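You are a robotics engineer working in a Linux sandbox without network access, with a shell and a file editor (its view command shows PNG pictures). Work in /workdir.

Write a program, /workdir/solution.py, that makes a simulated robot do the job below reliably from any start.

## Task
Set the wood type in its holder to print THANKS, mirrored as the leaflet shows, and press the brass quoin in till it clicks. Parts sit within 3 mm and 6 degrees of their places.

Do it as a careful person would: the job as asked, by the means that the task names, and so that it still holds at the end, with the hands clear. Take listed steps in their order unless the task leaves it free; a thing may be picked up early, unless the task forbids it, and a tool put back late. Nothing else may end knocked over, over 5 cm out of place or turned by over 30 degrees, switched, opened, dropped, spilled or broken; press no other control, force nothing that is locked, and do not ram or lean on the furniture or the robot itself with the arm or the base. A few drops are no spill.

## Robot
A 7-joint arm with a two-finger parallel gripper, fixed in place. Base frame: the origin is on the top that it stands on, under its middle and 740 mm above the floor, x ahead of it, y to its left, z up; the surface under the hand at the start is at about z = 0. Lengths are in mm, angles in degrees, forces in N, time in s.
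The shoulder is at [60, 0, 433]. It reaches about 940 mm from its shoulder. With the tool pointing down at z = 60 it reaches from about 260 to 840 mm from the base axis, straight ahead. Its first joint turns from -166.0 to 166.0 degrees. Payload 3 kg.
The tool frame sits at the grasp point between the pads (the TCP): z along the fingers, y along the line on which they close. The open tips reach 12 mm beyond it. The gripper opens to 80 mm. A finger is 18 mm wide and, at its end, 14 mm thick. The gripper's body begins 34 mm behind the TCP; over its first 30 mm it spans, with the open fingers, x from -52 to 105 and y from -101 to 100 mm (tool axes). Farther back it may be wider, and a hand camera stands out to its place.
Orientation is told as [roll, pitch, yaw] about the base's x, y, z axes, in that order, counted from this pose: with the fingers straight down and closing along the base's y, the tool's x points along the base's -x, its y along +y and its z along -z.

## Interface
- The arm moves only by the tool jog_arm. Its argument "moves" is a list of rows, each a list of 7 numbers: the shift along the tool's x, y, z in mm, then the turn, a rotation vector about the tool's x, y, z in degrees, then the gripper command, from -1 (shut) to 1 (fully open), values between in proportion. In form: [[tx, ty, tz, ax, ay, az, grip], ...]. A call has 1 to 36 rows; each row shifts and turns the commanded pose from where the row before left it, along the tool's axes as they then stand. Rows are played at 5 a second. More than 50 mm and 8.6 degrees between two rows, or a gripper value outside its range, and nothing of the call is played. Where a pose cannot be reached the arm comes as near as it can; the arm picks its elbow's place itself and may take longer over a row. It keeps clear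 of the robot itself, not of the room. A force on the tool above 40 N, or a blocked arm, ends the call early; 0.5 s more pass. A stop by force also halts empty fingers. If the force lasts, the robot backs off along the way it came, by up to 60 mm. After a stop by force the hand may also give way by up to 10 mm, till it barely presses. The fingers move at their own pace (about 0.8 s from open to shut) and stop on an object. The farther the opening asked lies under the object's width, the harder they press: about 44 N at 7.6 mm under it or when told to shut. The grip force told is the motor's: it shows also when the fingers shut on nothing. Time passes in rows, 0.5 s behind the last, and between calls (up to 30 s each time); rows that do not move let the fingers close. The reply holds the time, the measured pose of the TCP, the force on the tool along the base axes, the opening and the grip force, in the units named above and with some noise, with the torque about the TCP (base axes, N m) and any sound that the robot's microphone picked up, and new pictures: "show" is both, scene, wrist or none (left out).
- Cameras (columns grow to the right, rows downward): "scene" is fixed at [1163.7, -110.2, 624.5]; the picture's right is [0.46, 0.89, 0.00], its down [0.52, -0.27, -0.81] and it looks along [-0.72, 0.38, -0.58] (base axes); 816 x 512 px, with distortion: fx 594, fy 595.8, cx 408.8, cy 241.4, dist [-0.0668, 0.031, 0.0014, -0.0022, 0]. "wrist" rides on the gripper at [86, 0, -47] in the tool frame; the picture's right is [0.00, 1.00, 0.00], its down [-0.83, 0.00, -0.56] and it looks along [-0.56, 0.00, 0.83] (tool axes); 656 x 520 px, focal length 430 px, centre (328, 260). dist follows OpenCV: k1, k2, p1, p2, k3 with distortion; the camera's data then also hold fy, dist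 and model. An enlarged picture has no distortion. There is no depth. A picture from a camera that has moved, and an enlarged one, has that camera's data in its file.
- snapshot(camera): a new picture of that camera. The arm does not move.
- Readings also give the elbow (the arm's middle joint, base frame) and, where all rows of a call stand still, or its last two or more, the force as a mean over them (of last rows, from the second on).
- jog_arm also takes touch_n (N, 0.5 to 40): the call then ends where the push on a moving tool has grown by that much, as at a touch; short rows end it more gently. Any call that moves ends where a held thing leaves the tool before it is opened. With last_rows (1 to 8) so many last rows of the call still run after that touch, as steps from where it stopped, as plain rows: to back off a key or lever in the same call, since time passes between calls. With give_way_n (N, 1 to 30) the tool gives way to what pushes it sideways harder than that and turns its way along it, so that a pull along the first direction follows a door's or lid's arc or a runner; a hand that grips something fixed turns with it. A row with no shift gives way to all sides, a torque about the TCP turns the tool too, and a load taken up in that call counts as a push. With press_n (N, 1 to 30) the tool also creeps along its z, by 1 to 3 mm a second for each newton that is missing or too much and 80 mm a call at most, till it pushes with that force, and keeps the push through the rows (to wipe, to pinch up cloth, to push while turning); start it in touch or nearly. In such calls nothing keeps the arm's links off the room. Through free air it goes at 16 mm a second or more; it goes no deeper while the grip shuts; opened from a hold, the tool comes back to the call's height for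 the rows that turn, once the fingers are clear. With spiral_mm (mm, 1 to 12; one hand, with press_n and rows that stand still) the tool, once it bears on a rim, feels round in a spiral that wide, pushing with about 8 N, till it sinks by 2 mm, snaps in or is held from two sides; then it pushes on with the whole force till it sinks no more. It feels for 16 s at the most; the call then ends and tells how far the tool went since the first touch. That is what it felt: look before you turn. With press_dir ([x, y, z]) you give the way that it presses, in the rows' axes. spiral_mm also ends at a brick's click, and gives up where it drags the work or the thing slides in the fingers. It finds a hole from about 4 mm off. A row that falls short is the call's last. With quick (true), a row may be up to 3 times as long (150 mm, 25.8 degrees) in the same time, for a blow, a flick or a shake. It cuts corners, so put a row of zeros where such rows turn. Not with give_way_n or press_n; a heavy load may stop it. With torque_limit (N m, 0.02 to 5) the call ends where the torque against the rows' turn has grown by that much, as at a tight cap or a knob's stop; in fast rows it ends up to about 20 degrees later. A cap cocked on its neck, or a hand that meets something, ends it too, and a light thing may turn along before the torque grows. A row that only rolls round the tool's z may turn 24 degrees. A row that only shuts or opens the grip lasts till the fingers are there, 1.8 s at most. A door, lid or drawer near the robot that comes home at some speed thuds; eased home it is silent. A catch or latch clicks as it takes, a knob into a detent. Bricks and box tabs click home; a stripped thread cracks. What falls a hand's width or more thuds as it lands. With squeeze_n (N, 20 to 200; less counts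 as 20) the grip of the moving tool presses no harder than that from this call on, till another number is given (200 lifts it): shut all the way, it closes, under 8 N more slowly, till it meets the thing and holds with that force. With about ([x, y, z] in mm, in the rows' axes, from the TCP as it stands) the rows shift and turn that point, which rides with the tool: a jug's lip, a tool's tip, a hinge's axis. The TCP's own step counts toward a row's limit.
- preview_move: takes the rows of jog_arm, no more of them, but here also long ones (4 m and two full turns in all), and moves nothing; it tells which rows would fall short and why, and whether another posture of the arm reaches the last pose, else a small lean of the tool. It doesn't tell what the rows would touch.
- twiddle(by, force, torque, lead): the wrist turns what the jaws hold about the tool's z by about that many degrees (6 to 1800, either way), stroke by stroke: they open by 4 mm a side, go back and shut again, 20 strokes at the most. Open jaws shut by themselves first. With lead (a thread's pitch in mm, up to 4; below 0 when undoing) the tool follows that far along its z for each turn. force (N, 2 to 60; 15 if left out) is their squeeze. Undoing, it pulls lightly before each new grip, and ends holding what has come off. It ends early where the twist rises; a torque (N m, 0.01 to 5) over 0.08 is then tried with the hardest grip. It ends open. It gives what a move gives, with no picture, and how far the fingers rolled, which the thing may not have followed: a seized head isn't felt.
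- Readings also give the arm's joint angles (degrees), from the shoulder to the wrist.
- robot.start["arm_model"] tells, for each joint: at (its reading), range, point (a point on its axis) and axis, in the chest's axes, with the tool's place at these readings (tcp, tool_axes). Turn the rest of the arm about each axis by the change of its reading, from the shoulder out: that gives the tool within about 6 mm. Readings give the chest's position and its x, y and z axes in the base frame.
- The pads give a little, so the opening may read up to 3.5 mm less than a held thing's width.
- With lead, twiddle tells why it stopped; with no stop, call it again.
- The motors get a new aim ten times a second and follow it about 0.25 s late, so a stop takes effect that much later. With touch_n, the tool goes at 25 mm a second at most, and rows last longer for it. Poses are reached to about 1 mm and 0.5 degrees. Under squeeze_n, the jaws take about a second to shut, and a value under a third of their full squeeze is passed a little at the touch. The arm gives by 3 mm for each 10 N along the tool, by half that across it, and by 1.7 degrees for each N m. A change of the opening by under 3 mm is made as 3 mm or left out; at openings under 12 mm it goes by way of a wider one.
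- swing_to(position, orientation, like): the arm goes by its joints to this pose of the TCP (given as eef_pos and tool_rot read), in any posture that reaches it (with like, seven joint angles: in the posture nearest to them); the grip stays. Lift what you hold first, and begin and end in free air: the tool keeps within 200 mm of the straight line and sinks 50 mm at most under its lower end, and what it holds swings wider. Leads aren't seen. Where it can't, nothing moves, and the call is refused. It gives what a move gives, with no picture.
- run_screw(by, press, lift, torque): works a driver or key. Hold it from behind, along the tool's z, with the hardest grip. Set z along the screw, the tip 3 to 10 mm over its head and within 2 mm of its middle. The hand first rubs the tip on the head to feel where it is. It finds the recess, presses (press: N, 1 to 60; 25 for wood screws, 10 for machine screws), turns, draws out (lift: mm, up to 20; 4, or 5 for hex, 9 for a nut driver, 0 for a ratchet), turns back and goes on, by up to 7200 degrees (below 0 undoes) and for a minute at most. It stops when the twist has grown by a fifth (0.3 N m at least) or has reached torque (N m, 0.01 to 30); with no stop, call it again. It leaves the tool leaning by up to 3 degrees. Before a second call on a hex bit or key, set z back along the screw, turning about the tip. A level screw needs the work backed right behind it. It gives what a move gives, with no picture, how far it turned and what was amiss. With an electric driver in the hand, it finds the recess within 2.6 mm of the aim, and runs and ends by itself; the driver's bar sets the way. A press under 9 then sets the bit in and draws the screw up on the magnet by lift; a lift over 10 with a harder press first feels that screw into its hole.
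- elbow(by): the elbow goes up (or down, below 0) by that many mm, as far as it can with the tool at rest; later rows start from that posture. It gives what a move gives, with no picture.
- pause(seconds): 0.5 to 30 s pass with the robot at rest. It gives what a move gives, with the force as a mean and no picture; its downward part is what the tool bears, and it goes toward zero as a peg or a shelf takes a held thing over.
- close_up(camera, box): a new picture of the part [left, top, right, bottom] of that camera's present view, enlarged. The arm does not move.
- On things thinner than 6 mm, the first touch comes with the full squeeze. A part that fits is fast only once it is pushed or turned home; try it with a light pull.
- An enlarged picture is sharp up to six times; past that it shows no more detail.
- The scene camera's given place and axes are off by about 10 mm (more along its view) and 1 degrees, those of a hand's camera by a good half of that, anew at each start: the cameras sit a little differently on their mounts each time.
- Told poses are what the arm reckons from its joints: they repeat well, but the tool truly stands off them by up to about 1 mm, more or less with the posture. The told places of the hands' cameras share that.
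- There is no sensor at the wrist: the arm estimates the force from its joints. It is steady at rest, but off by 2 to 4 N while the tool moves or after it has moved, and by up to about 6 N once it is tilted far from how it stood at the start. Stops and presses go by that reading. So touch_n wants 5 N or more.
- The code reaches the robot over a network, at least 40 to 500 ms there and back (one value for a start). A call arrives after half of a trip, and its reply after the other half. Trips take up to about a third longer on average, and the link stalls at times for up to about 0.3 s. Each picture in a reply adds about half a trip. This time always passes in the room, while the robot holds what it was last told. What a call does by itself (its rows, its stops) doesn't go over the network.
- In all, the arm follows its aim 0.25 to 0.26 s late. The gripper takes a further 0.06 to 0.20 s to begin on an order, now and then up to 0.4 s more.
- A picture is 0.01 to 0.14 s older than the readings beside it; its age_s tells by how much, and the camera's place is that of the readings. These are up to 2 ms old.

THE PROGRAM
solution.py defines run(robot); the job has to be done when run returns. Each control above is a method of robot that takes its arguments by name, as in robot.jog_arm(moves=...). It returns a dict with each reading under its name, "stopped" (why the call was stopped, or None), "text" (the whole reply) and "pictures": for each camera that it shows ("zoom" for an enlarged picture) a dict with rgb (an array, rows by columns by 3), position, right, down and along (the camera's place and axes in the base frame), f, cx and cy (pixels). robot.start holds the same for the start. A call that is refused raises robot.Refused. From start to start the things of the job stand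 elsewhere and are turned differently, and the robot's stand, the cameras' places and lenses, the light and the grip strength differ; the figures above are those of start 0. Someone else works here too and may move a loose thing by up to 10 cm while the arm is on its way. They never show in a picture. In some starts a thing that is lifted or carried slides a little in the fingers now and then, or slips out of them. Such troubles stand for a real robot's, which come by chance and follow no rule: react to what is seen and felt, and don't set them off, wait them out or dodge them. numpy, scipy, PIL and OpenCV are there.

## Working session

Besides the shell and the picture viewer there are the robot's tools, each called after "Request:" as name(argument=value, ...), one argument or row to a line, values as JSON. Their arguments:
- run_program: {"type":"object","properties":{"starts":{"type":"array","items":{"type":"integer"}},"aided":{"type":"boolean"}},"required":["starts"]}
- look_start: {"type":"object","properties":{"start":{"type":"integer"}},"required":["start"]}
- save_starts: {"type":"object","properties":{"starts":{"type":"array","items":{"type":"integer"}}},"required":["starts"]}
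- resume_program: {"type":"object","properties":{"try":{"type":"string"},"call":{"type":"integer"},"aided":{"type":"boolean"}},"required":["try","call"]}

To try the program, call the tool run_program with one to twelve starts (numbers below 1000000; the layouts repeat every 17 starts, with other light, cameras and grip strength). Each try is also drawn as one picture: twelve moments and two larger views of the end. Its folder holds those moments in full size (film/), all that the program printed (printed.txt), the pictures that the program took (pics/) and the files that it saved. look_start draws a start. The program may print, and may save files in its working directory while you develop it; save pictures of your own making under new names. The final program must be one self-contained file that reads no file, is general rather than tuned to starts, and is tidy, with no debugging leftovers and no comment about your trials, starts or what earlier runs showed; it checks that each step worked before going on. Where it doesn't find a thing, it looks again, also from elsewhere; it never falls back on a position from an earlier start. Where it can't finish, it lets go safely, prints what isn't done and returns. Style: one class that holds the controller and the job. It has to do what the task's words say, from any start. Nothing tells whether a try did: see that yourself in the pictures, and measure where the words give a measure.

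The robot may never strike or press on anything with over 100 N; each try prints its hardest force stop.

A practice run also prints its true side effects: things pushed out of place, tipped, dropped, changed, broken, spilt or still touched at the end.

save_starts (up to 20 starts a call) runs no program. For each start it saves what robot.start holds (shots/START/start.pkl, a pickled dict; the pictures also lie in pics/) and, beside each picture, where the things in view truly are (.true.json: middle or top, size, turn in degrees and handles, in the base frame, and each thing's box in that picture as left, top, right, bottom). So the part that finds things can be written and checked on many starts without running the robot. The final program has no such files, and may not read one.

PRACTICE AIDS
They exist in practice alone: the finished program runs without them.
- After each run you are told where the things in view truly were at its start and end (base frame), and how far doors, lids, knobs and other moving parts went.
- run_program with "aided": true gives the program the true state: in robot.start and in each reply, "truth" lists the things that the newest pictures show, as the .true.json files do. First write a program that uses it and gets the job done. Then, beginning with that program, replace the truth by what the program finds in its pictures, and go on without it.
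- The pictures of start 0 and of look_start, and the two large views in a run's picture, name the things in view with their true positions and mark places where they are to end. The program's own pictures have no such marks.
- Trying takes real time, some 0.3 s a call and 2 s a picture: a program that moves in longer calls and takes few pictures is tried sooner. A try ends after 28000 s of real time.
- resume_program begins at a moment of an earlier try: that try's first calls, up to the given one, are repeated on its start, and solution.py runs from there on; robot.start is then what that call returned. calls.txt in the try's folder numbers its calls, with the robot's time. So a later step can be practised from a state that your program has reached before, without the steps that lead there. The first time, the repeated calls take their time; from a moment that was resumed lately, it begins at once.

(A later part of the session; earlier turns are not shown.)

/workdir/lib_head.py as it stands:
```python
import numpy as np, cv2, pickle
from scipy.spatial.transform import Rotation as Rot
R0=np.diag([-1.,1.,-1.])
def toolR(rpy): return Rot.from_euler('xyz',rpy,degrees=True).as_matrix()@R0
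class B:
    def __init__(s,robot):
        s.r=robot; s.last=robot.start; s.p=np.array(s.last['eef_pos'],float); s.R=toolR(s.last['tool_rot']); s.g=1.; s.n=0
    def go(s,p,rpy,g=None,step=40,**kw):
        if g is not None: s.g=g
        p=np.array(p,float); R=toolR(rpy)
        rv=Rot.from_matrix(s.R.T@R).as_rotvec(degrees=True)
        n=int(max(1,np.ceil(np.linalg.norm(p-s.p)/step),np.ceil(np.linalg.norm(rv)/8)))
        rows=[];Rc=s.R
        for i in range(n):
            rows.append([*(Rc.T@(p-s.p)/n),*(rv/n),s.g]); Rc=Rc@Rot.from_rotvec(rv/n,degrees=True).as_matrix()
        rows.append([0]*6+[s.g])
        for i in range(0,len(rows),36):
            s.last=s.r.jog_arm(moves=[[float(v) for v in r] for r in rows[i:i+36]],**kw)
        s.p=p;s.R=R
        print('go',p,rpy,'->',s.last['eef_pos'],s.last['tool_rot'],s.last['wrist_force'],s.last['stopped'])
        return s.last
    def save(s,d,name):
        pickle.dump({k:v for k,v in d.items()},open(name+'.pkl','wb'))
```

Request:
run_program(
  starts=[0],
  aided=true,
)

```text
start 0: the program ran to its end; ended at 18 s after 17 calls; force stops 0; side effects: none; picture: runs/002_start0/film.png
truly, at the start (base frame, mm): iron type holder middle [533.0, 275.0, 11.0], turned -90.0 degrees; letter t block middle [291.0, 242.0, 18.0], turned 36.0 degrees; letter h block middle [718.0, 191.0, 18.0], turned 10.0 degrees; letter a block middle [249.0, 315.0, 18.0], turned 25.0 degrees; letter n block middle [184.0, 280.0, 18.0], turned 35.0 degrees; letter k block middle [712.0, 278.0, 18.0], turned 3.0 degrees; letter s block middle [813.0, 204.0, 18.0], turned 5.0 degrees; brass quoin middle [762.0, 227.0, 17.0], turned 8.0 degrees; wood type leaflet middle [496.0, 550.0, 133.0], turned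 5.0 degrees; wood type tray middle [240.0, 261.0, 8.0], turned 31.0 degrees; letter e block middle [226.0, 206.0, 18.0], turned 28.0 degrees
truly, at the end (base frame, mm): iron type holder middle [533.0, 275.0, 11.0], turned -90.0 degrees; letter t block middle [291.0, 242.0, 18.0], turned 36.0 degrees; letter h block middle [718.0, 191.0, 18.0], turned 10.0 degrees; letter a block middle [249.0, 315.0, 18.0], turned 25.0 degrees; letter n block middle [184.0, 280.0, 18.0], turned 35.0 degrees; letter k block middle [712.0, 278.0, 18.0], turned 3.0 degrees; letter s block middle [813.0, 204.0, 18.0], turned 5.0 degrees; brass quoin middle [762.0, 227.0, 17.0], turned 8.0 degrees; wood type leaflet middle [496.0, 550.0, 133.0], turned 5.0 degrees; wood type tray middle [240.0, 261.0, 8.0], turned 31.0 degrees; quoin tray middle [760.0, 239.0, 8.0], turned 8.0 degrees; letter y block middle [794.0, 290.0, 18.0], turned 11.0 degrees; letter e block middle [226.0, 206.0, 18.0], turned 28.0 degrees
[{'name': 'iron type holder', 'centre': [533.0, 275.0, 11.0], 'size': [211.0, 84.0, 21.0], 'yaw': -90.0, 'tilt': 0, 'foot_top_z': [0.0, 21.0]}, {'name': 'letter t block', 'centre': [291.0, 242.0, 18.0], 'size': [25.0, 42.0, 23.0], 'yaw': 36.0, 'tilt': 0, 'foot_top_z': [6.0, 29.0]}, {'name': 'letter h block', 'centre': [718.0, 191.0, 18.0], 'size': [27.0, 42.0, 23.0], 'yaw': 10.0, 'tilt': 0, 'foot_top_z': [6.0, 29.0]}, {'name': 'letter a block', 'centre': [249.0, 315.0, 18.0], 'size': [30.0, 42.0, 23.0], 'yaw': 25.0, 'tilt': 0, 'foot_top_z': [6.0, 29.0]}, {'name': 'letter n block', 'centre': [184.0, 280.0, 18.0], 'size': [28.0, 42.0, 23.0], 'yaw': 35.0, 'tilt': 0, 'foot_top_z': [6.0, 29.0]}, {'name': 'letter k block', 'centre': [712.0, 278.0, 18.0], 'size': [26.0, 42.0, 23.0],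 'yaw': 3.0, 'tilt': 0, 'foot_top_z': [6.0, 29.0]}, {'name': 'letter s block', 'centre': [813.0, 204.0, 18.0], 'size': [24.0, 42.0, 23.0], 'yaw': 5.0, 'tilt': 0, 'foot_top_z': [6.0, 29.0]}, {'name': 'brass quoin', 'centre': [762.0, 227.0, 17.0], 'size': [16.0, 42.0, 21.0], 'yaw': 8.0, 'tilt': 0, 'foot_top_z': [6.0, 27.0]}, {'name': 'wood type leaflet', 'centre': [496.0, 550.0, 133.0], 'size': [420.0, 193.0, 265.0], 'yaw': 5.0, 'tilt': 0, 'foot_top_z': [0.0, 265.0]}, {'name': 'wood type tray', 'centre': [240.0, 261.0, 8.0], 'size': [180.0, 200.0, 16.0], 'yaw': 31.0, 'tilt': 0, 'foot_top_z': [0.0, 16.0]}, {'name': 'letter e block', 'centre': [226.0, 206.0, 18.0], 'size': [23.0, 42.0, 23.0], 'yaw': 28.0, 'tilt': 0, 'foot_top_z': [6.0, 29.0]}]
1.81 times; it has an f, cx and cy of its own (510, 816, 3)
go [533. 275. 150.] [0, 0, 0] -> [532.6, 274.4, 150.0] [0.0, 0.0, -0.1] [2.0, 0.1, 0.3] None
taken
go [533. 275. 150.] [0, -34, 0] -> [532.8, 275.5, 149.6] [-0.1, -33.9, 0.1] [1.4, -1.8, 0.7] None
go [600. 275. 100.] [0, 34, 0] -> [599.4, 275.3, 100.3] [0.1, 34.0, 0.2] [0.4, -1.2, 0.6] None
go [500. 300. 200.] [0, 0, 90] -> [500.2, 299.3, 200.0] [-0.1, -0.1, 89.9] [2.3, -1.7, -0.4] None
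go [500. 330. 200.] [0, -30, 90] -> [499.8, 329.5, 199.6] [0.0, -30.0, 89.7] [1.1, -1.0, 0.0] None
```

```bash
cd /workdir; ls -R runs/002_start0; cat runs/002_start0/calls.txt
```

```text
runs/002_start0:
a.pkl
b.pkl
c.pkl
calls.txt
d.pkl
e.pkl
film
film.png
pics
printed.txt
solution.py

runs/002_start0/film:
00_0s.png
01_0s.png
02_6s.png
03_6s.png
04_6s.png
05_6s.png
06_13s.png
07_13s.png
08_13s.png
09_13s.png
10_18s.png
11_18s.png

runs/002_start0/pics:
000_scene.json
000_scene.png
000_wrist.json
000_wrist.png
001_zoom.json
001_zoom.png
002_zoom.json
002_zoom.png
003_zoom.json
003_zoom.png
005_wrist.json
005_wrist.png
008_wrist.json
008_wrist.png
010_wrist.json
010_wrist.png
011_zoom.json
011_zoom.png
015_wrist.json
015_wrist.png
016_zoom.json
016_zoom.png
017_zoom.json
017_zoom.png
018_zoom.json
018_zoom.png
019_zoom.json
019_zoom.png
1 0.2 s close_up
2 0.7 s close_up
3 1.1 s close_up
4 3.4 s jog_arm
5 3.7 s snapshot
6 5.9 s jog_arm
7 6.2 s snapshot
8 9.1 s jog_arm
9 9.4 s snapshot
10 9.8 s close_up
11 13.4 s jog_arm
12 15.2 s jog_arm
13 15.5 s snapshot
14 15.9 s close_up
15 16.4 s close_up
16 16.8 s close_up
17 17.2 s close_up
```

View /workdir/runs/002_start0/film.png

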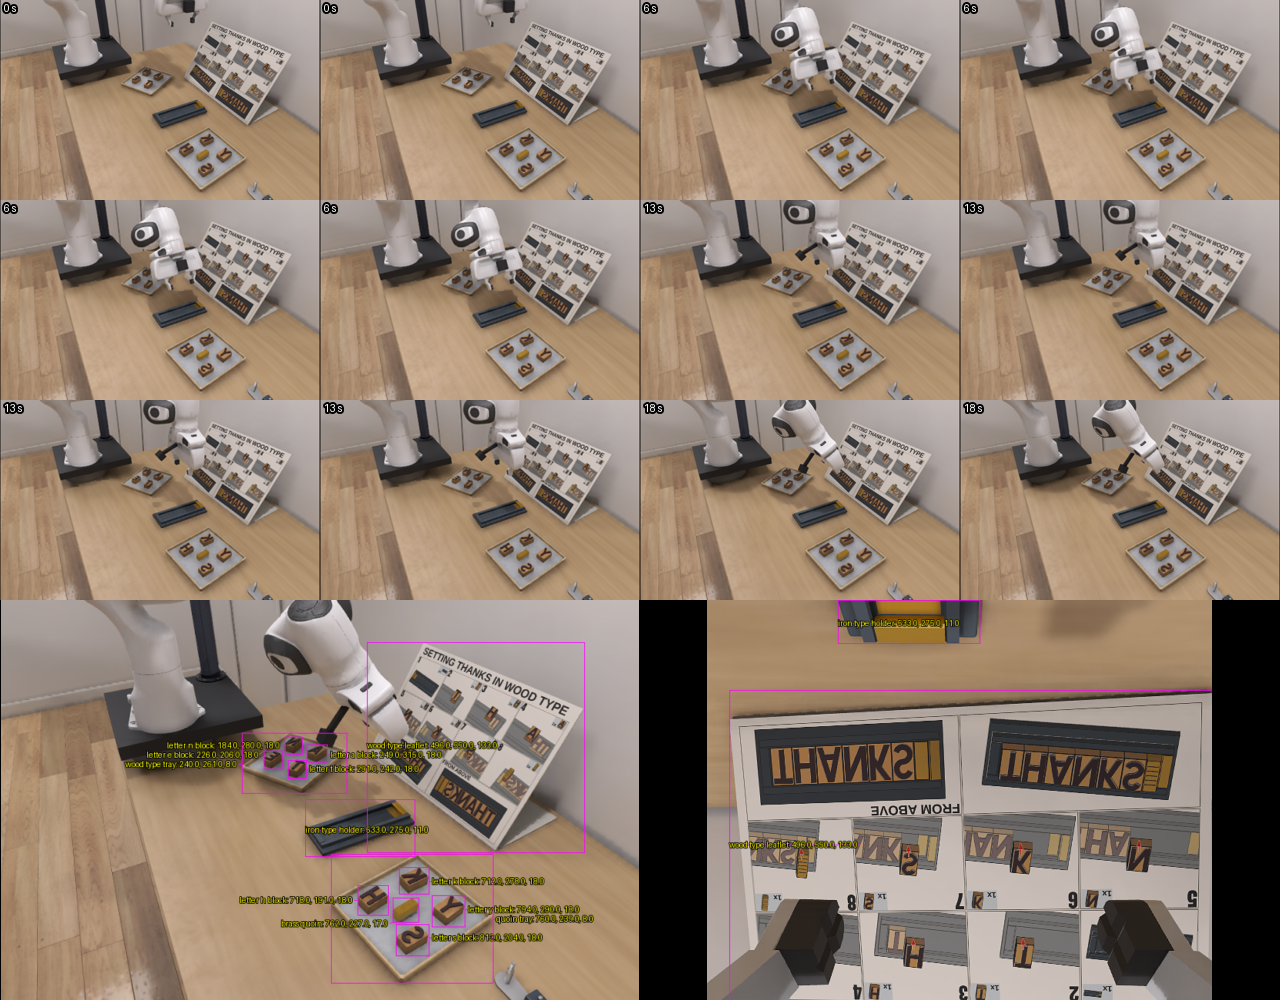

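```bash
cd /workdir; cat > mont.py <<'EOF'
import sys
from PIL import Image
def mont(files,out,cols=2,rot=0,scale=1):
    ims=[(Image.open(f) if isinstance(f,str) else Image.fromarray(f)).convert('RGB') for f in files]
    ims=[i.rotate(rot,expand=True) for i in ims]
    if scale!=1: ims=[i.resize((int(i.width*scale),int(i.height*scale)),Image.LANCZOS) for i in ims]
    w=max(i.width for i in ims);h=max(i.height for i in ims)
    W=Image.new('RGB',(w*cols,h*((len(ims)+cols-1)//cols)))
    for k,i in enumerate(ims): W.paste(i,((k%cols)*w,(k//cols)*h))
    W.save(out)
if __name__=='__main__':
    mont(sys.argv[4:],sys.argv[1],int(sys.argv[2]),int(sys.argv[3]))
EOF
P=runs/002_start0/pics; python3 mont.py /tmp/a.png 2 180 $P/019_zoom.png $P/018_zoom.png $P/017_zoom.png $P/016_zoom.png; python3 mont.py /tmp/b.png 2 0 $P/005_wrist.png $P/008_wrist.png $P/010_wrist.png $P/011_zoom.png $P/003_zoom.png $P/001_zoom.png
```

```text
(no output)
```

View /tmp/a.png

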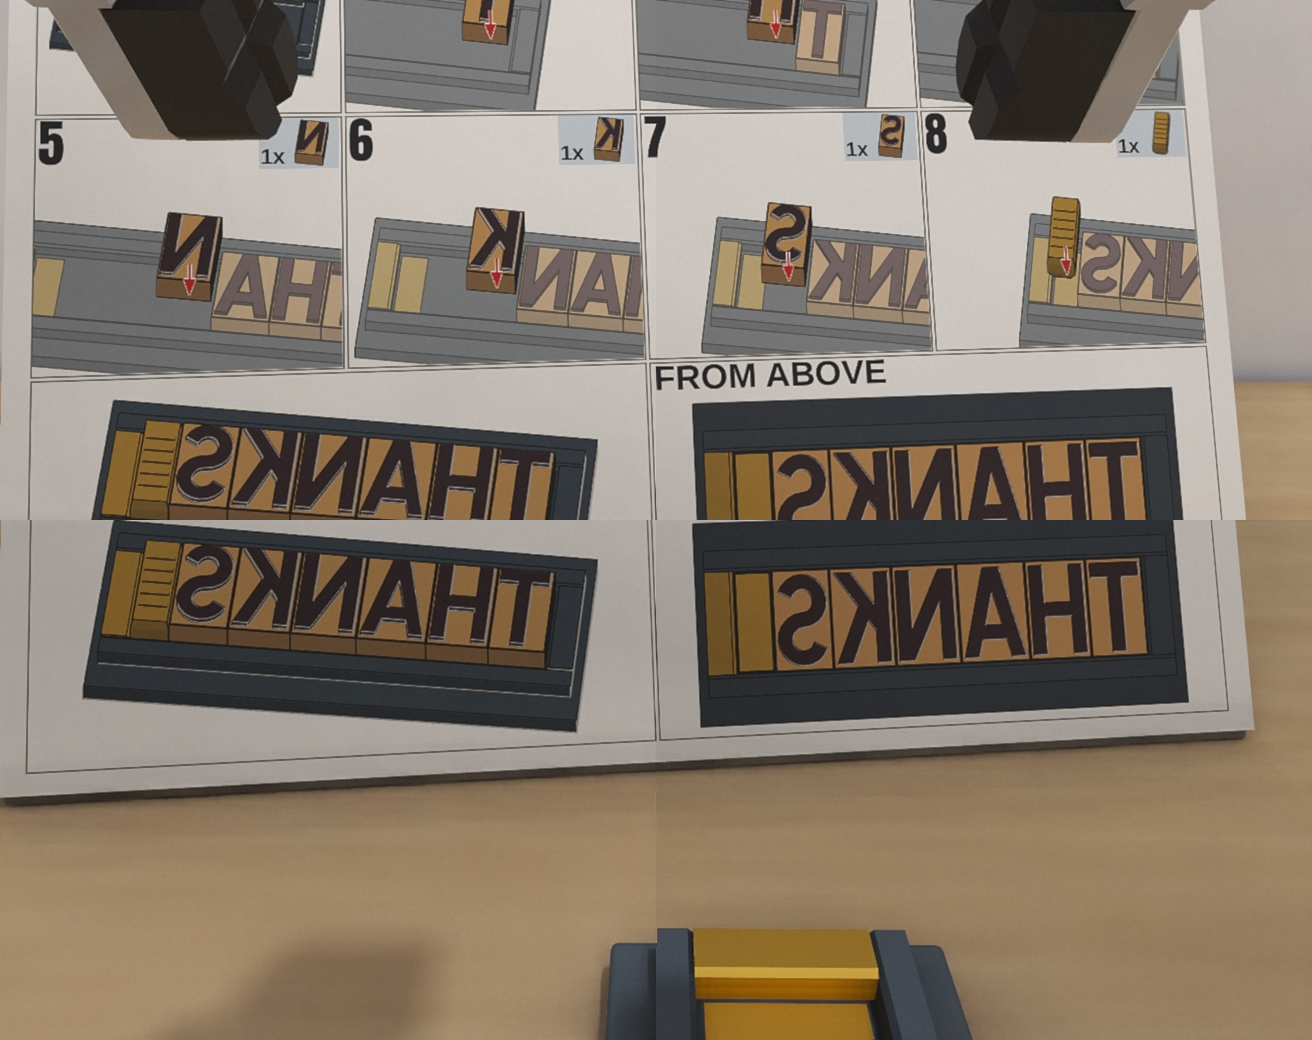

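View /tmp/b.png

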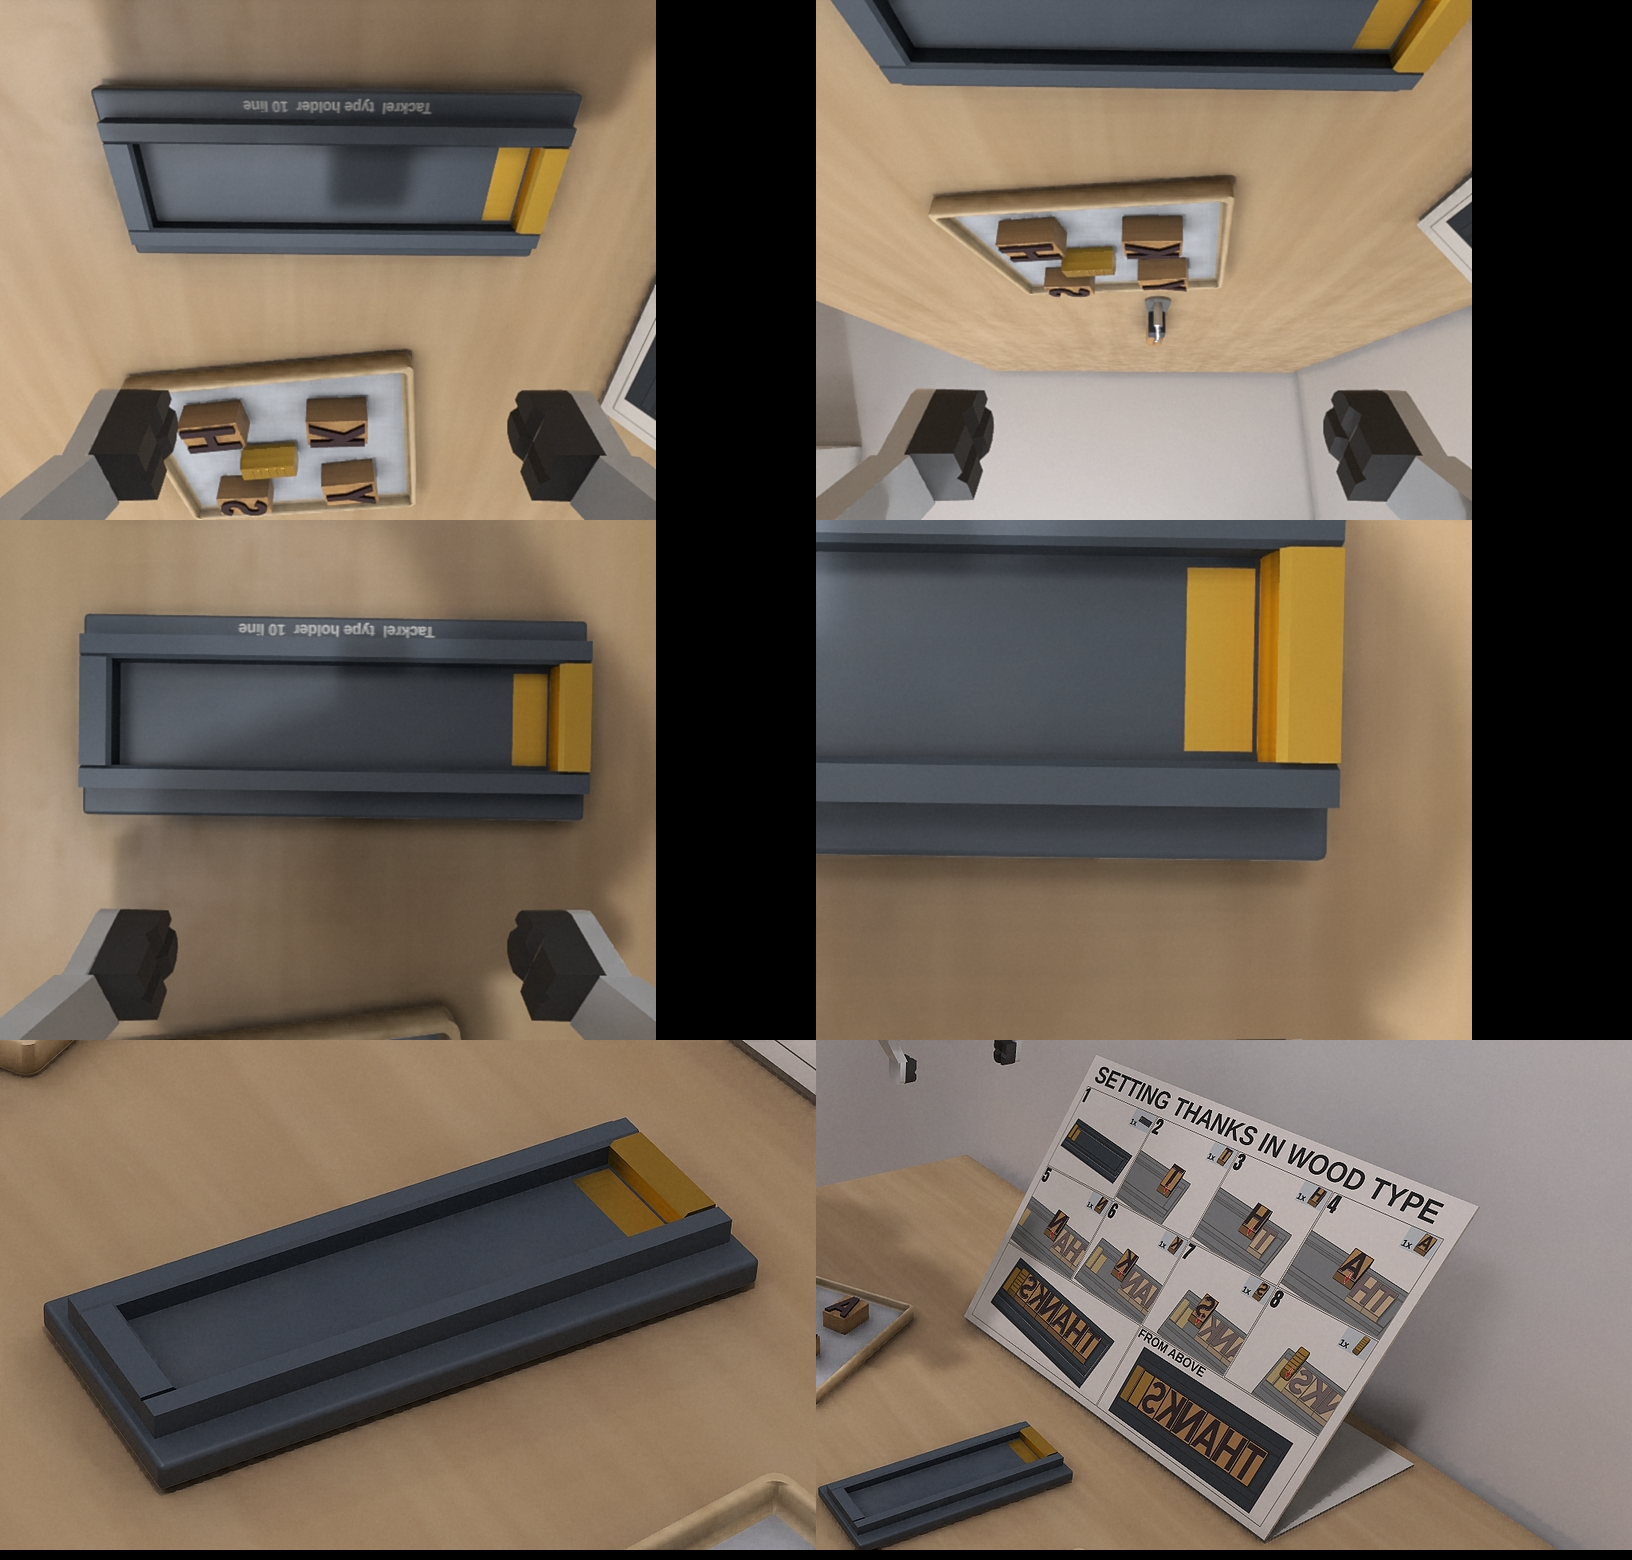

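```bash
cd /workdir; python3 -c "
import pickle,json
from lib_head import *
from mont import mont
ims=[]
for s in range(17):
    d=pickle.load(open(f'shots/{s}/start.pkl','rb'))
    p=d['pictures']['wrist']; R=toolR(d['tool_rot'])
    am=d['arm_model']
    print(s,(R.T@(p['position']-d['eef_pos'])).round(1),(R.T@p['right']).round(4),(R.T@p['along']).round(4), p['cx'],p['cy'],p['f'],p.get('dist'), d['grip_width'])
    ims.append(p['rgb'])
mont(ims[:16],'/tmp/a.png',4,0,0.62)
for n in 'abce':
    d=pickle.load(open(f'runs/002_start0/{n}.pkl','rb')); print({k:v for k,v in d.items() if k not in('pictures','truth')}, {k:v for k,v in d['pictures']['wrist'].items() if k!='rgb'})
"
```

```text
0 [ 86.   -0.7 -48. ] [ 3.e-04  1.e+00 -4.e-04] [-5.614e-01  4.000e-04  8.275e-01] 328.0 260.0 429.5 None 80.0
1 [ 86.1   0.4 -48. ] [-1.1e-03  1.0e+00  5.0e-04] [-0.5614 -0.001   0.8275] 328.0 260.0 429.5 None 79.9
2 [ 85.4  -0.3 -47.5] [ 4.e-04  1.e+00 -5.e-04] [-5.607e-01  6.000e-04  8.281e-01] 328.0 260.0 429.5 None 80.1
3 [ 85.8  -0.1 -48. ] [-1.e-04  1.e+00  8.e-04] [-5.622e-01 -6.000e-04  8.270e-01] 328.0 260.0 429.5 None 80.1
4 [ 86.3  -0.3 -47.8] [3.0e-04 1.0e+00 2.3e-03] [-0.5621 -0.0018  0.8271] 328.0 260.0 429.5 None 80.0
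5 [ 86.1   0.3 -47.5] [-6.e-04  1.e+00 -5.e-04] [-0.5622  0.      0.827 ] 328.0 260.0 429.5 None 80.0
6 [ 85.4  -0.2 -47.9] [-7.0e-04  1.0e+00  1.8e-03] [-0.5615 -0.0018  0.8275] 328.0 260.0 429.5 None 80.1
7 [ 86.2  -0.3 -47.7] [6.0e-04 1.0e+00 1.2e-03] [-5.630e-01 -6.000e-04  8.265e-01] 328.0 260.0 429.5 None 80.0
8 [ 85.8   0.5 -47.7] [-4.0e-04  1.0e+00  1.4e-03] [-0.5614 -0.0014  0.8276] 328.0 260.0 429.5 None 80.0
9 [ 85.8  -0.4 -47.6] [-1.2e-03  1.0e+00  8.0e-04] [-0.5618 -0.0013  0.8273] 328.0 260.0 429.5 None 80.1
10 [ 85.6  -0.6 -47.8] [ 4.e-04  1.e+00 -8.e-04] [-5.629e-01  8.000e-04  8.265e-01] 328.0 260.0 429.5 None 79.9
11 [ 85.2   0.2 -47.6] [-1.1e-03  1.0e+00 -3.0e-04] [-5.627e-01 -3.000e-04  8.267e-01] 328.0 260.0 429.5 None 80.1
12 [ 86.    0.1 -47.6] [-2.0e-04  1.0e+00  1.7e-03] [-0.5627 -0.0015  0.8267] 328.0 260.0 429.5 None 79.9
13 [ 86.5   0.  -47.7] [-3.e-04  1.e+00  2.e-04] [-5.629e-01 -3.000e-04  8.266e-01] 328.0 260.0 429.5 None 80.0
14 [ 85.8  -0.4 -47.7] [-3.0e-04  1.0e+00  1.6e-03] [-0.5627 -0.0014  0.8265] 328.0 260.0 429.5 None 80.1
15 [ 85.5  -0.2 -47.5] [8.0e-04 1.0e+00 1.4e-03] [-5.616e-01 -6.000e-04  8.275e-01] 328.0 260.0 429.5 None 80.1
16 [ 85.3   0.2 -47.7] [6.e-04 1.e+00 8.e-04] [-5.630e-01 -3.000e-04  8.264e-01] 328.0 260.0 429.5 None 80.1
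{'stopped': None, 'text': 'taken', 'taken': ''} {'position': array([446.5, 274.3, 197.9]), 'right': array([ 3.e-04,  1.e+00, -1.e-04]), 'down': array([ 8.273e-01, -2.000e-04,  5.617e-01]), 'along': array([ 5.617e-01, -3.000e-04, -8.273e-01]), 'f': 429.5, 'cx': 328.0, 'cy': 260.0, 'age_s': 0.019}
{'stopped': None, 'text': 'taken', 'taken': ''} {'position': array([434.9, 274.9, 141.4]), 'right': array([-6.0e-04,  1.0e+00, -2.4e-03]), 'down': array([0.3725, 0.0025, 0.928 ]), 'along': array([ 9.280e-01, -4.000e-04, -3.725e-01]), 'f': 429.5, 'cx': 328.0, 'cy': 260.0, 'age_s': 0.026}
{'stopped': None, 'text': 'taken', 'taken': ''} {'position': array([554.4, 274.6, 187.6]), 'right': array([-0.0035,  1.    ,  0.0022]), 'down': array([1.    , 0.0035, 0.004 ]), 'along': array([ 0.004 ,  0.0022, -1.    ]), 'f': 429.5, 'cx': 328.0, 'cy': 260.0, 'age_s': 0.022}
{'stopped': None, 'text': 'taken', 'taken': ''} {'position': array([499. , 231.6, 198. ]), 'right': array([-1.    ,  0.0039,  0.0015]), 'down': array([0.003 , 0.435 , 0.9005]), 'along': array([ 0.0028,  0.9005, -0.435 ]), 'f': 429.5, 'cx': 328.0, 'cy': 260.0, 'age_s': 0.034}
```

View /tmp/a.png

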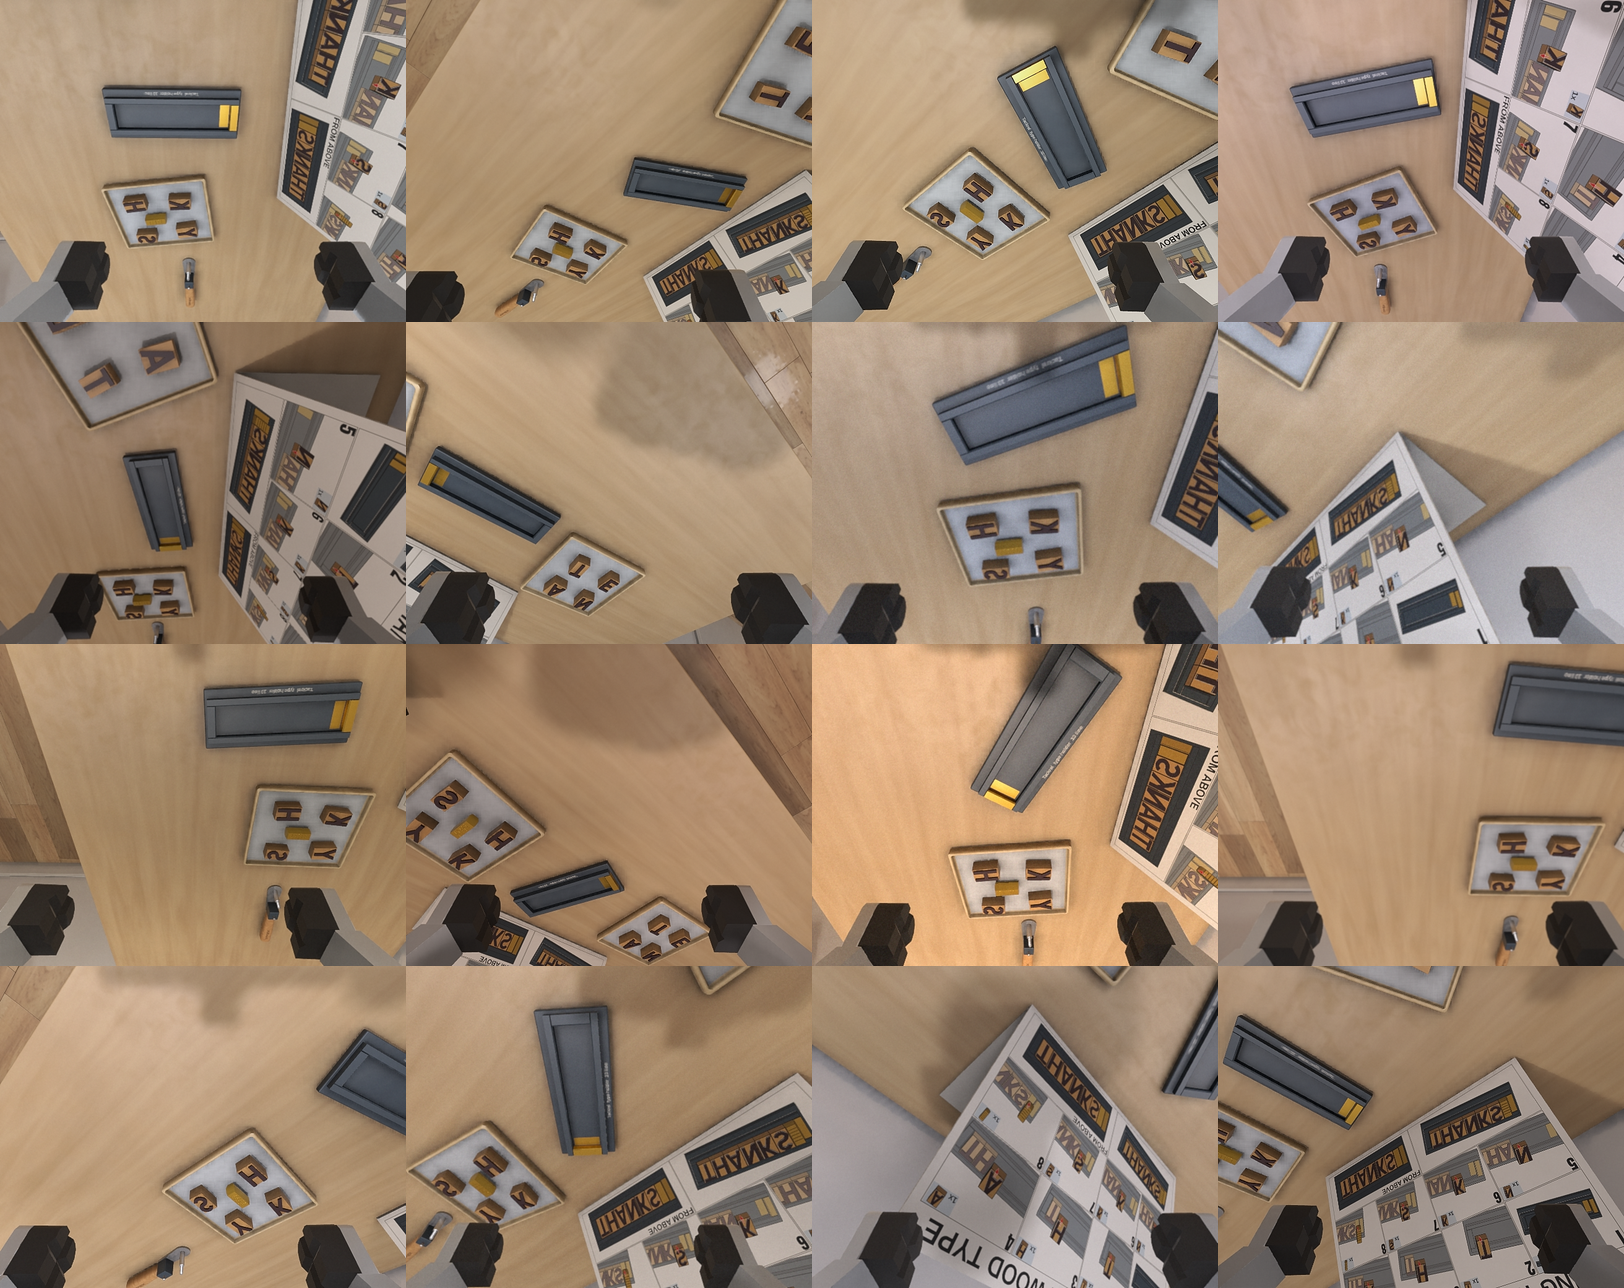

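```bash
cd /workdir; cat >> lib_head.py <<'EOF'
    def look(s,target,dist,yaw,pitch,roll=0):
        R=toolR([roll,pitch,yaw]); along=R@np.array([-.5621,0,.8271])
        cam=np.array(target)-along*dist
        s.go(cam-R@np.array([85.9,0,-47.7]),[roll,pitch,yaw]); s.r.pause(seconds=0.5)
    def shot(s,name,box=None):
        if box is None: d=s.r.snapshot(camera='wrist')['pictures']['wrist']
        else: d=s.r.close_up(camera='wrist',box=[float(v) for v in box])['pictures']['zoom']
        s.n+=1
        pickle.dump(d,open(f'{s.n:03d}_{name}.pkl','wb')); return d
    def zoom(s,name,d,P,k):
        v=np.array(P)-d['position']; u=d['cx']+d['f']*(v@d['right'])/(v@d['along']); w=d['cy']+d['f']*(v@d['down'])/(v@d['along'])
        hw,hh=328/k,260/k
        u=np.clip(u,hw,656-hw);w=np.clip(w,hh,520-hh)
        return s.shot(name,[u-hw,w-hh,u+hw,w+hh])
EOF
cat lib_head.py > solution.py; cat >> solution.py <<'EOF'
def run(robot):
    b=B(robot)
    H=np.array([533,275,15.])
    for yaw,pitch,dist in [(0,34,190),(0,0,220),(-45,10,220),(-90,0,220),(-90,34,230),(-135,10,220),(-60,20,300),(45,10,220),(90,0,220),(0,20,260)]:
        b.look(H,dist,yaw,pitch)
        d=b.shot('holder')
        b.zoom('holderT',d,[533,190,15],3); b.zoom('holderB',d,[533,360,15],3)
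    for name,P in dict(H=[718,191,29],K=[712,278,29],Q=[762,227,27],S=[813,204,29],Y=[794,290,29]).items():
        b.look(P,200 if name in'SY' else 160,0,20 if name in 'SY' else 34); d=b.shot(name); b.zoom(name+'z',d,P,3)
    for yaw,pitch in [(0,-10),(-80,-10),(60,0),(-140,0)]:
        P=[762,227,20]
        b.look(P,200,yaw,pitch); d=b.shot('tray2'); b.zoom('Qs',d,P,4); b.zoom('Hs',d,[718,191,20],3)
    b.go([500,250,200],[0,0,0])
    for name,P in dict(T=[291,242,29],A=[249,315,29],N=[184,280,29],E=[226,206,29]).items():
        b.look(P,220,40,34); d=b.shot(name); b.zoom(name+'z',d,P,4)
    for yaw,pitch in [(-50,10),(120,10)]:
        P=[245,265,20]
        b.look(P,280,yaw,pitch); d=b.shot('tray1'); b.zoom('Ts',d,[291,242,20],4)
EOF
```

```text
(no output)
```

Request:
run_program(
  starts=[0],
)

```text
start 0: the program ran to its end; ended at 125 s after 115 calls; force stops 0; side effects: none; picture: runs/003_start0/film.png
truly, at the start (base frame, mm): iron type holder middle [533.0, 275.0, 11.0], turned -90.0 degrees; letter t block middle [291.0, 242.0, 18.0], turned 36.0 degrees; letter h block middle [718.0, 191.0, 18.0], turned 10.0 degrees; letter a block middle [249.0, 315.0, 18.0], turned 25.0 degrees; letter n block middle [184.0, 280.0, 18.0], turned 35.0 degrees; letter k block middle [712.0, 278.0, 18.0], turned 3.0 degrees; letter s block middle [813.0, 204.0, 18.0], turned 5.0 degrees; brass quoin middle [762.0, 227.0, 17.0], turned 8.0 degrees; wood type leaflet middle [496.0, 550.0, 133.0], turned 5.0 degrees; wood type tray middle [240.0, 261.0, 8.0], turned 31.0 degrees; letter e block middle [226.0, 206.0, 18.0], turned 28.0 degrees
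truly, at the end (base frame, mm): iron type holder middle [533.0, 275.0, 11.0], turned -90.0 degrees; letter t block middle [291.0, 242.0, 18.0], turned 36.0 degrees; letter h block middle [718.0, 191.0, 18.0], turned 10.0 degrees; letter a block middle [249.0, 315.0, 18.0], turned 25.0 degrees; letter n block middle [184.0, 280.0, 18.0], turned 35.0 degrees; letter k block middle [712.0, 278.0, 18.0], turned 3.0 degrees; letter s block middle [813.0, 204.0, 18.0], turned 5.0 degrees; brass quoin middle [762.0, 227.0, 17.0], turned 8.0 degrees; wood type leaflet middle [496.0, 550.0, 133.0], turned 5.0 degrees; quoin tray middle [760.0, 239.0, 8.0], turned 8.0 degrees; letter y block middle [794.0, 290.0, 18.0], turned 11.0 degrees; wood type tray middle [240.0, 261.0, 8.0], turned 31.0 degrees; letter e block middle [226.0, 206.0, 18.0], turned 28.0 degrees
3.77956102] [0, 10, -135] -> [542.8, 285.3, 153.7] [0.0, 9.8, -135.2] [2.3, -0.5, -0.8] None
go [528.4051634  282.95849044 231.63791844] [0, 20, -60] -> [527.8, 282.7, 231.3] [0.0, 20.0, -60.1] [3.5, -1.5, -0.6] None
go [523.18962969 265.18962969 153.77956102] [0, 10, 45] -> [523.1, 265.2, 153.6] [0.0, 10.3, 45.0] [0.5, -0.8, 0.2] None
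go [533.    237.238 149.262] [0, 0, 90] -> [532.5, 237.5, 149.3] [0.0, 0.2, 90.2] [1.9, -1.8, 0.1] None
go [533.62298127 275.         192.85914687] [0, 20, 0] -> [533.9, 274.9, 192.8] [-0.3, 20.2, -0.3] [2.4, -0.8, -0.7] None
go [761.98185494 191.         101.42332655] [0, 34, 0] -> [714.6, 206.8, 119.4] [-0.1, 31.1, 0.0] [1.4, -1.8, -1.3] None
go [755.98185494 278.         101.42332655] [0, 34, 0] -> [711.8, 216.4, 120.1] [-0.1, 31.2, -0.1] [2.8, -1.0, 2.1] None
go [805.98185494 227.          99.42332655] [0, 34, 0] -> [713.1, 212.8, 120.6] [-0.1, 31.2, -0.1] [1.4, -0.4, -0.9] None
go [828.34196297 204.         148.69098952] [0, 20, 0] -> [733.0, 189.5, 170.9] [-0.2, 17.4, -0.1] [2.4, -0.4, 0.2] None
go [809.34196297 290.         148.69098952] [0, 20, 0] -> [713.6, 276.6, 170.0] [0.1, 17.2, 0.0] [2.6, -1.9, -0.3] None
go [715.44103492 227.         131.32641901] [0, -10, 0] -> [620.7, 213.0, 147.7] [0.1, -12.9, 0.2] [2.2, -0.5, -0.9] None
go [753.91512056 272.85162979 131.32641901] [0, -10, -80] -> [659.7, 259.4, 149.1] [2.8, -10.7, -80.7] [2.4, -1.1, -0.7] None
go [748.74       204.03300629 137.72      ] [0, 0, 60] -> [654.0, 190.4, 155.5] [-2.2, -1.3, 59.8] [1.4, -1.4, -1.1] None
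go [782.31549863 244.04672741 137.72      ] [0, 0, -140] -> [688.5, 230.7, 156.7] [2.0, 2.0, -140.1] [0.9, -1.2, -0.2] None
go [500. 250. 200.] [0, 0, 0] -> [563.7, 233.1, 178.5] [2.6, -0.5, -79.1] [2.1, -2.5, 0.2] None
go [324.53148182 270.13625403 161.42448499] [0, 34, 40] -> [564.3, 234.0, 178.7] [2.5, -0.5, -79.2] [1.9, 0.0, -1.1] None
go [282.53148182 343.13625403 161.42448499] [0, 34, 40] -> [572.8, 234.7, 179.9] [3.0, -0.5, -80.0] [0.1, -2.1, -1.3] None
go [217.53148182 308.13625403 161.42448499] [0, 34, 40] -> [579.0, 295.8, 139.7] [3.0, -0.6, -79.9] [0.0, -2.3, 0.2] None
go [259.53148182 234.13625403 161.42448499] [0, 34, 40] -> [494.9, 294.0, 126.8] [3.1, -0.5, -80.0] [2.8, -0.2, -0.3] None
go [220.27188317 294.46982208 213.50808901] [0, 10, -50] -> [558.7, 328.4, 179.0] [35.1, 11.4, -164.3] [0.7, -1.5, -1.7] None
go [264.23506028 231.68389831 213.50808901] [0, 10, 120] -> [512.1, 322.8, 173.7] [-6.8, -24.1, -63.7] [1.1, 0.1, -1.5] None
```

```bash
cd /workdir; python3 -c "
import pickle,glob
from mont import mont
fs=sorted(glob.glob('runs/003_start0/0*.pkl'))
print([f.split('/')[-1][:-4] for f in fs])
L=lambda i: pickle.load(open(fs[i-1],'rb'))['rgb']
mont([L(i) for i in [2,3,8,9,11,12]],'/tmp/a.png',3,0,0.8)
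mont([L(i) for i in [32,36,42,45,48,51]],'/tmp/b.png',3,0,0.8)
"
```

```text
['001_holder', '002_holderT', '003_holderB', '004_holder', '005_holderT', '006_holderB', '007_holder', '008_holderT', '009_holderB', '010_holder', '011_holderT', '012_holderB', '013_holder', '014_holderT', '015_holderB', '016_holder', '017_holderT', '018_holderB', '019_holder', '020_holderT', '021_holderB', '022_holder', '023_holderT', '024_holderB', '025_holder', '026_holderT', '027_holderB', '028_holder', '029_holderT', '030_holderB', '031_H', '032_Hz', '033_K', '034_Kz', '035_Q', '036_Qz', '037_S', '038_Sz', '039_Y', '040_Yz', '041_tray2', '042_Qs', '043_Hs', '044_tray2', '045_Qs', '046_Hs', '047_tray2', '048_Qs', '049_Hs', '050_tray2', '051_Qs', '052_Hs', '053_T', '054_Tz', '055_A', '056_Az', '057_N', '058_Nz', '059_E', '060_Ez', '061_tray1', '062_Ts', '063_tray1', '064_Ts']
```

View /tmp/a.png

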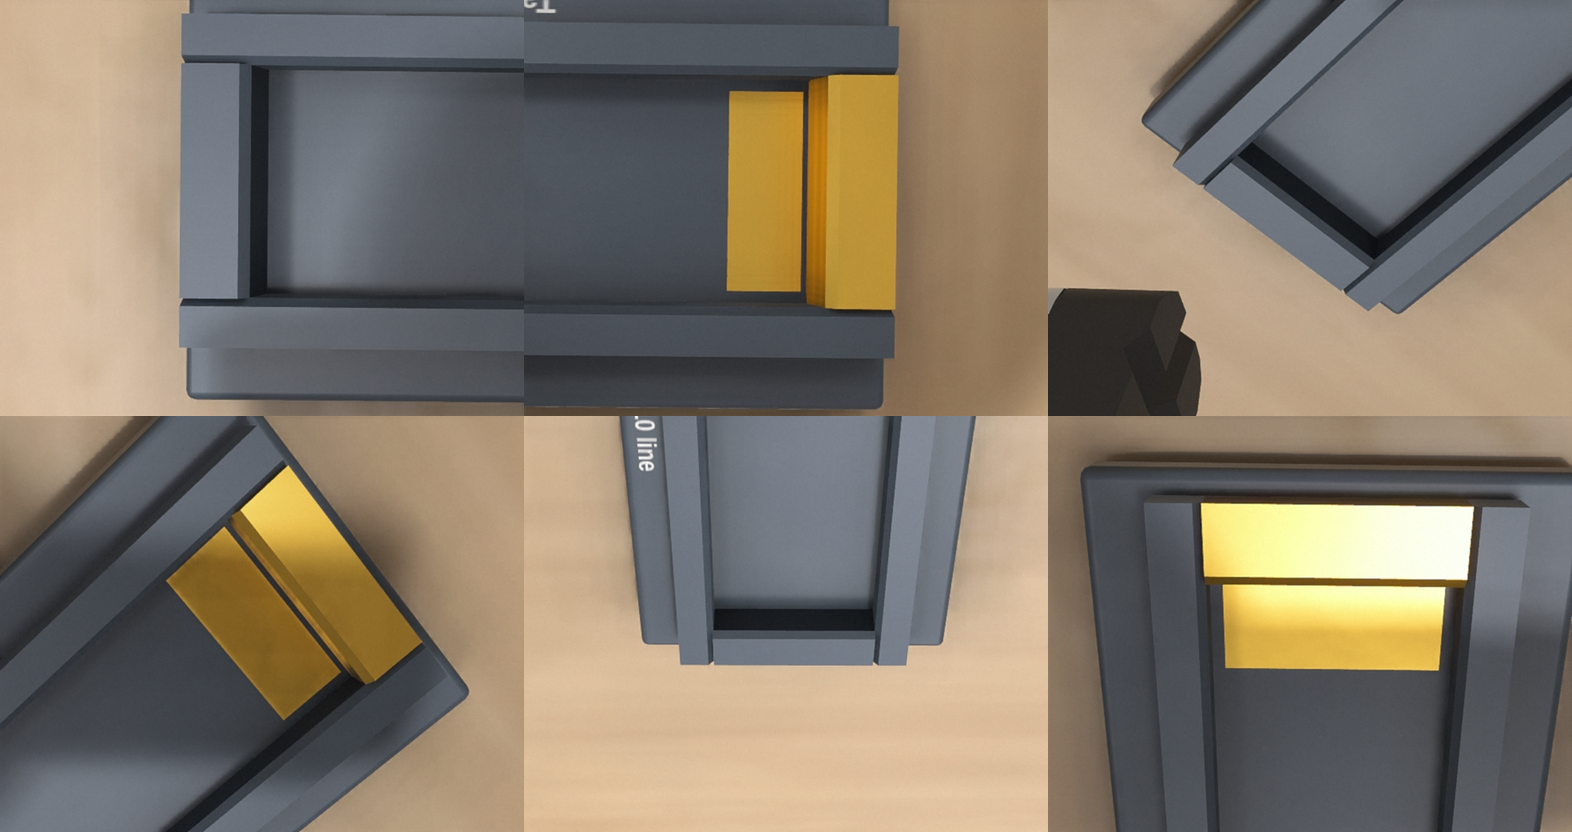

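View /tmp/b.png

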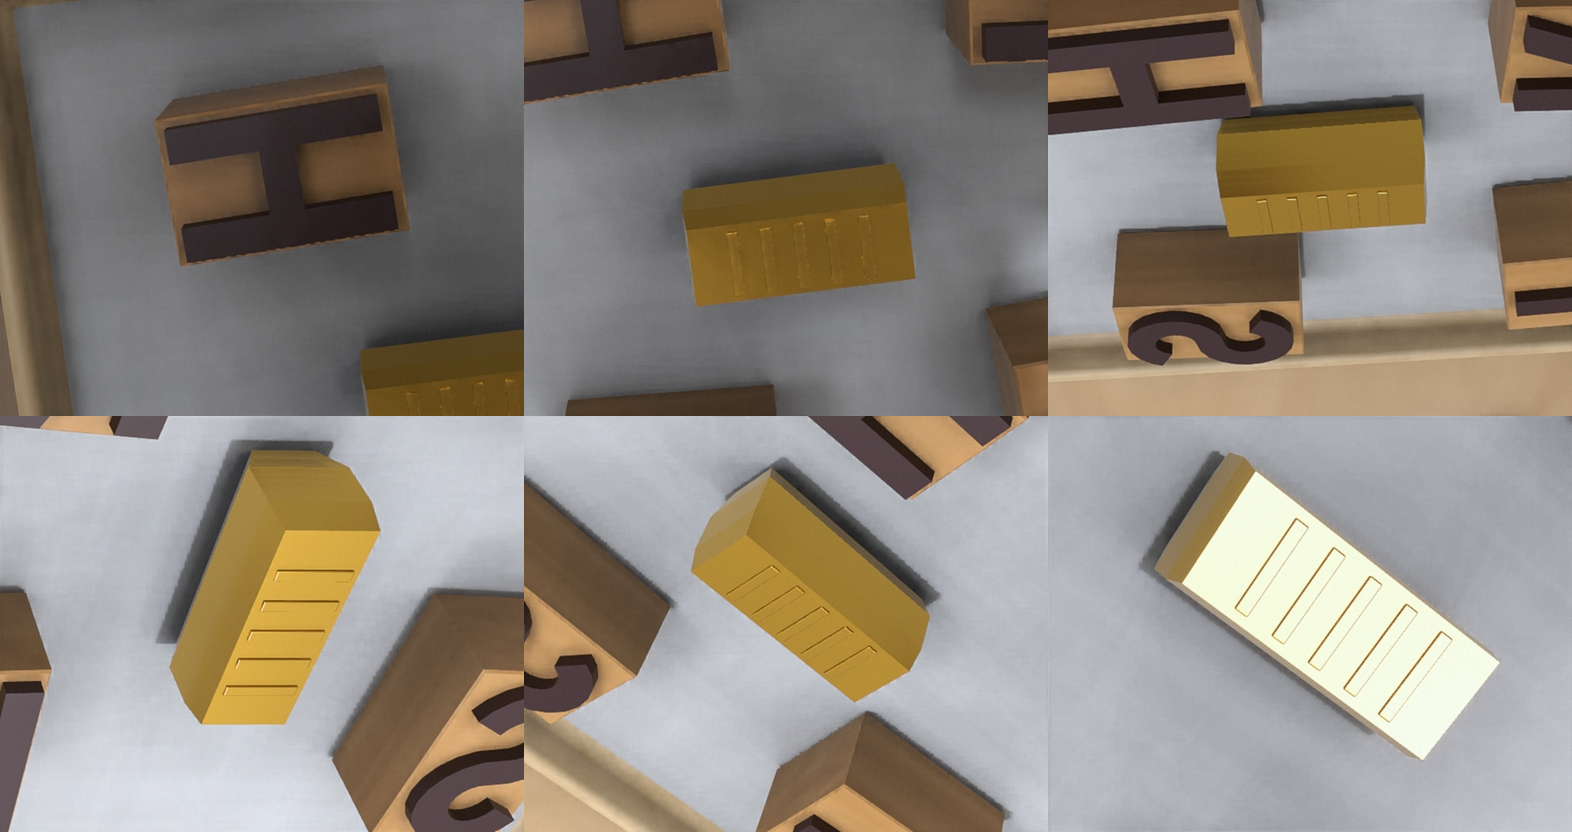

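Request:
save_starts(
  starts=[22,26,31,1000],
)

```text
shots/22: start.pkl, pics/000_scene.true.json, pics/000_wrist.true.json
shots/26: start.pkl, pics/000_scene.true.json, pics/000_wrist.true.json
shots/31: start.pkl, pics/000_scene.true.json, pics/000_wrist.true.json
shots/1000: start.pkl, pics/000_scene.true.json, pics/000_wrist.true.json
```

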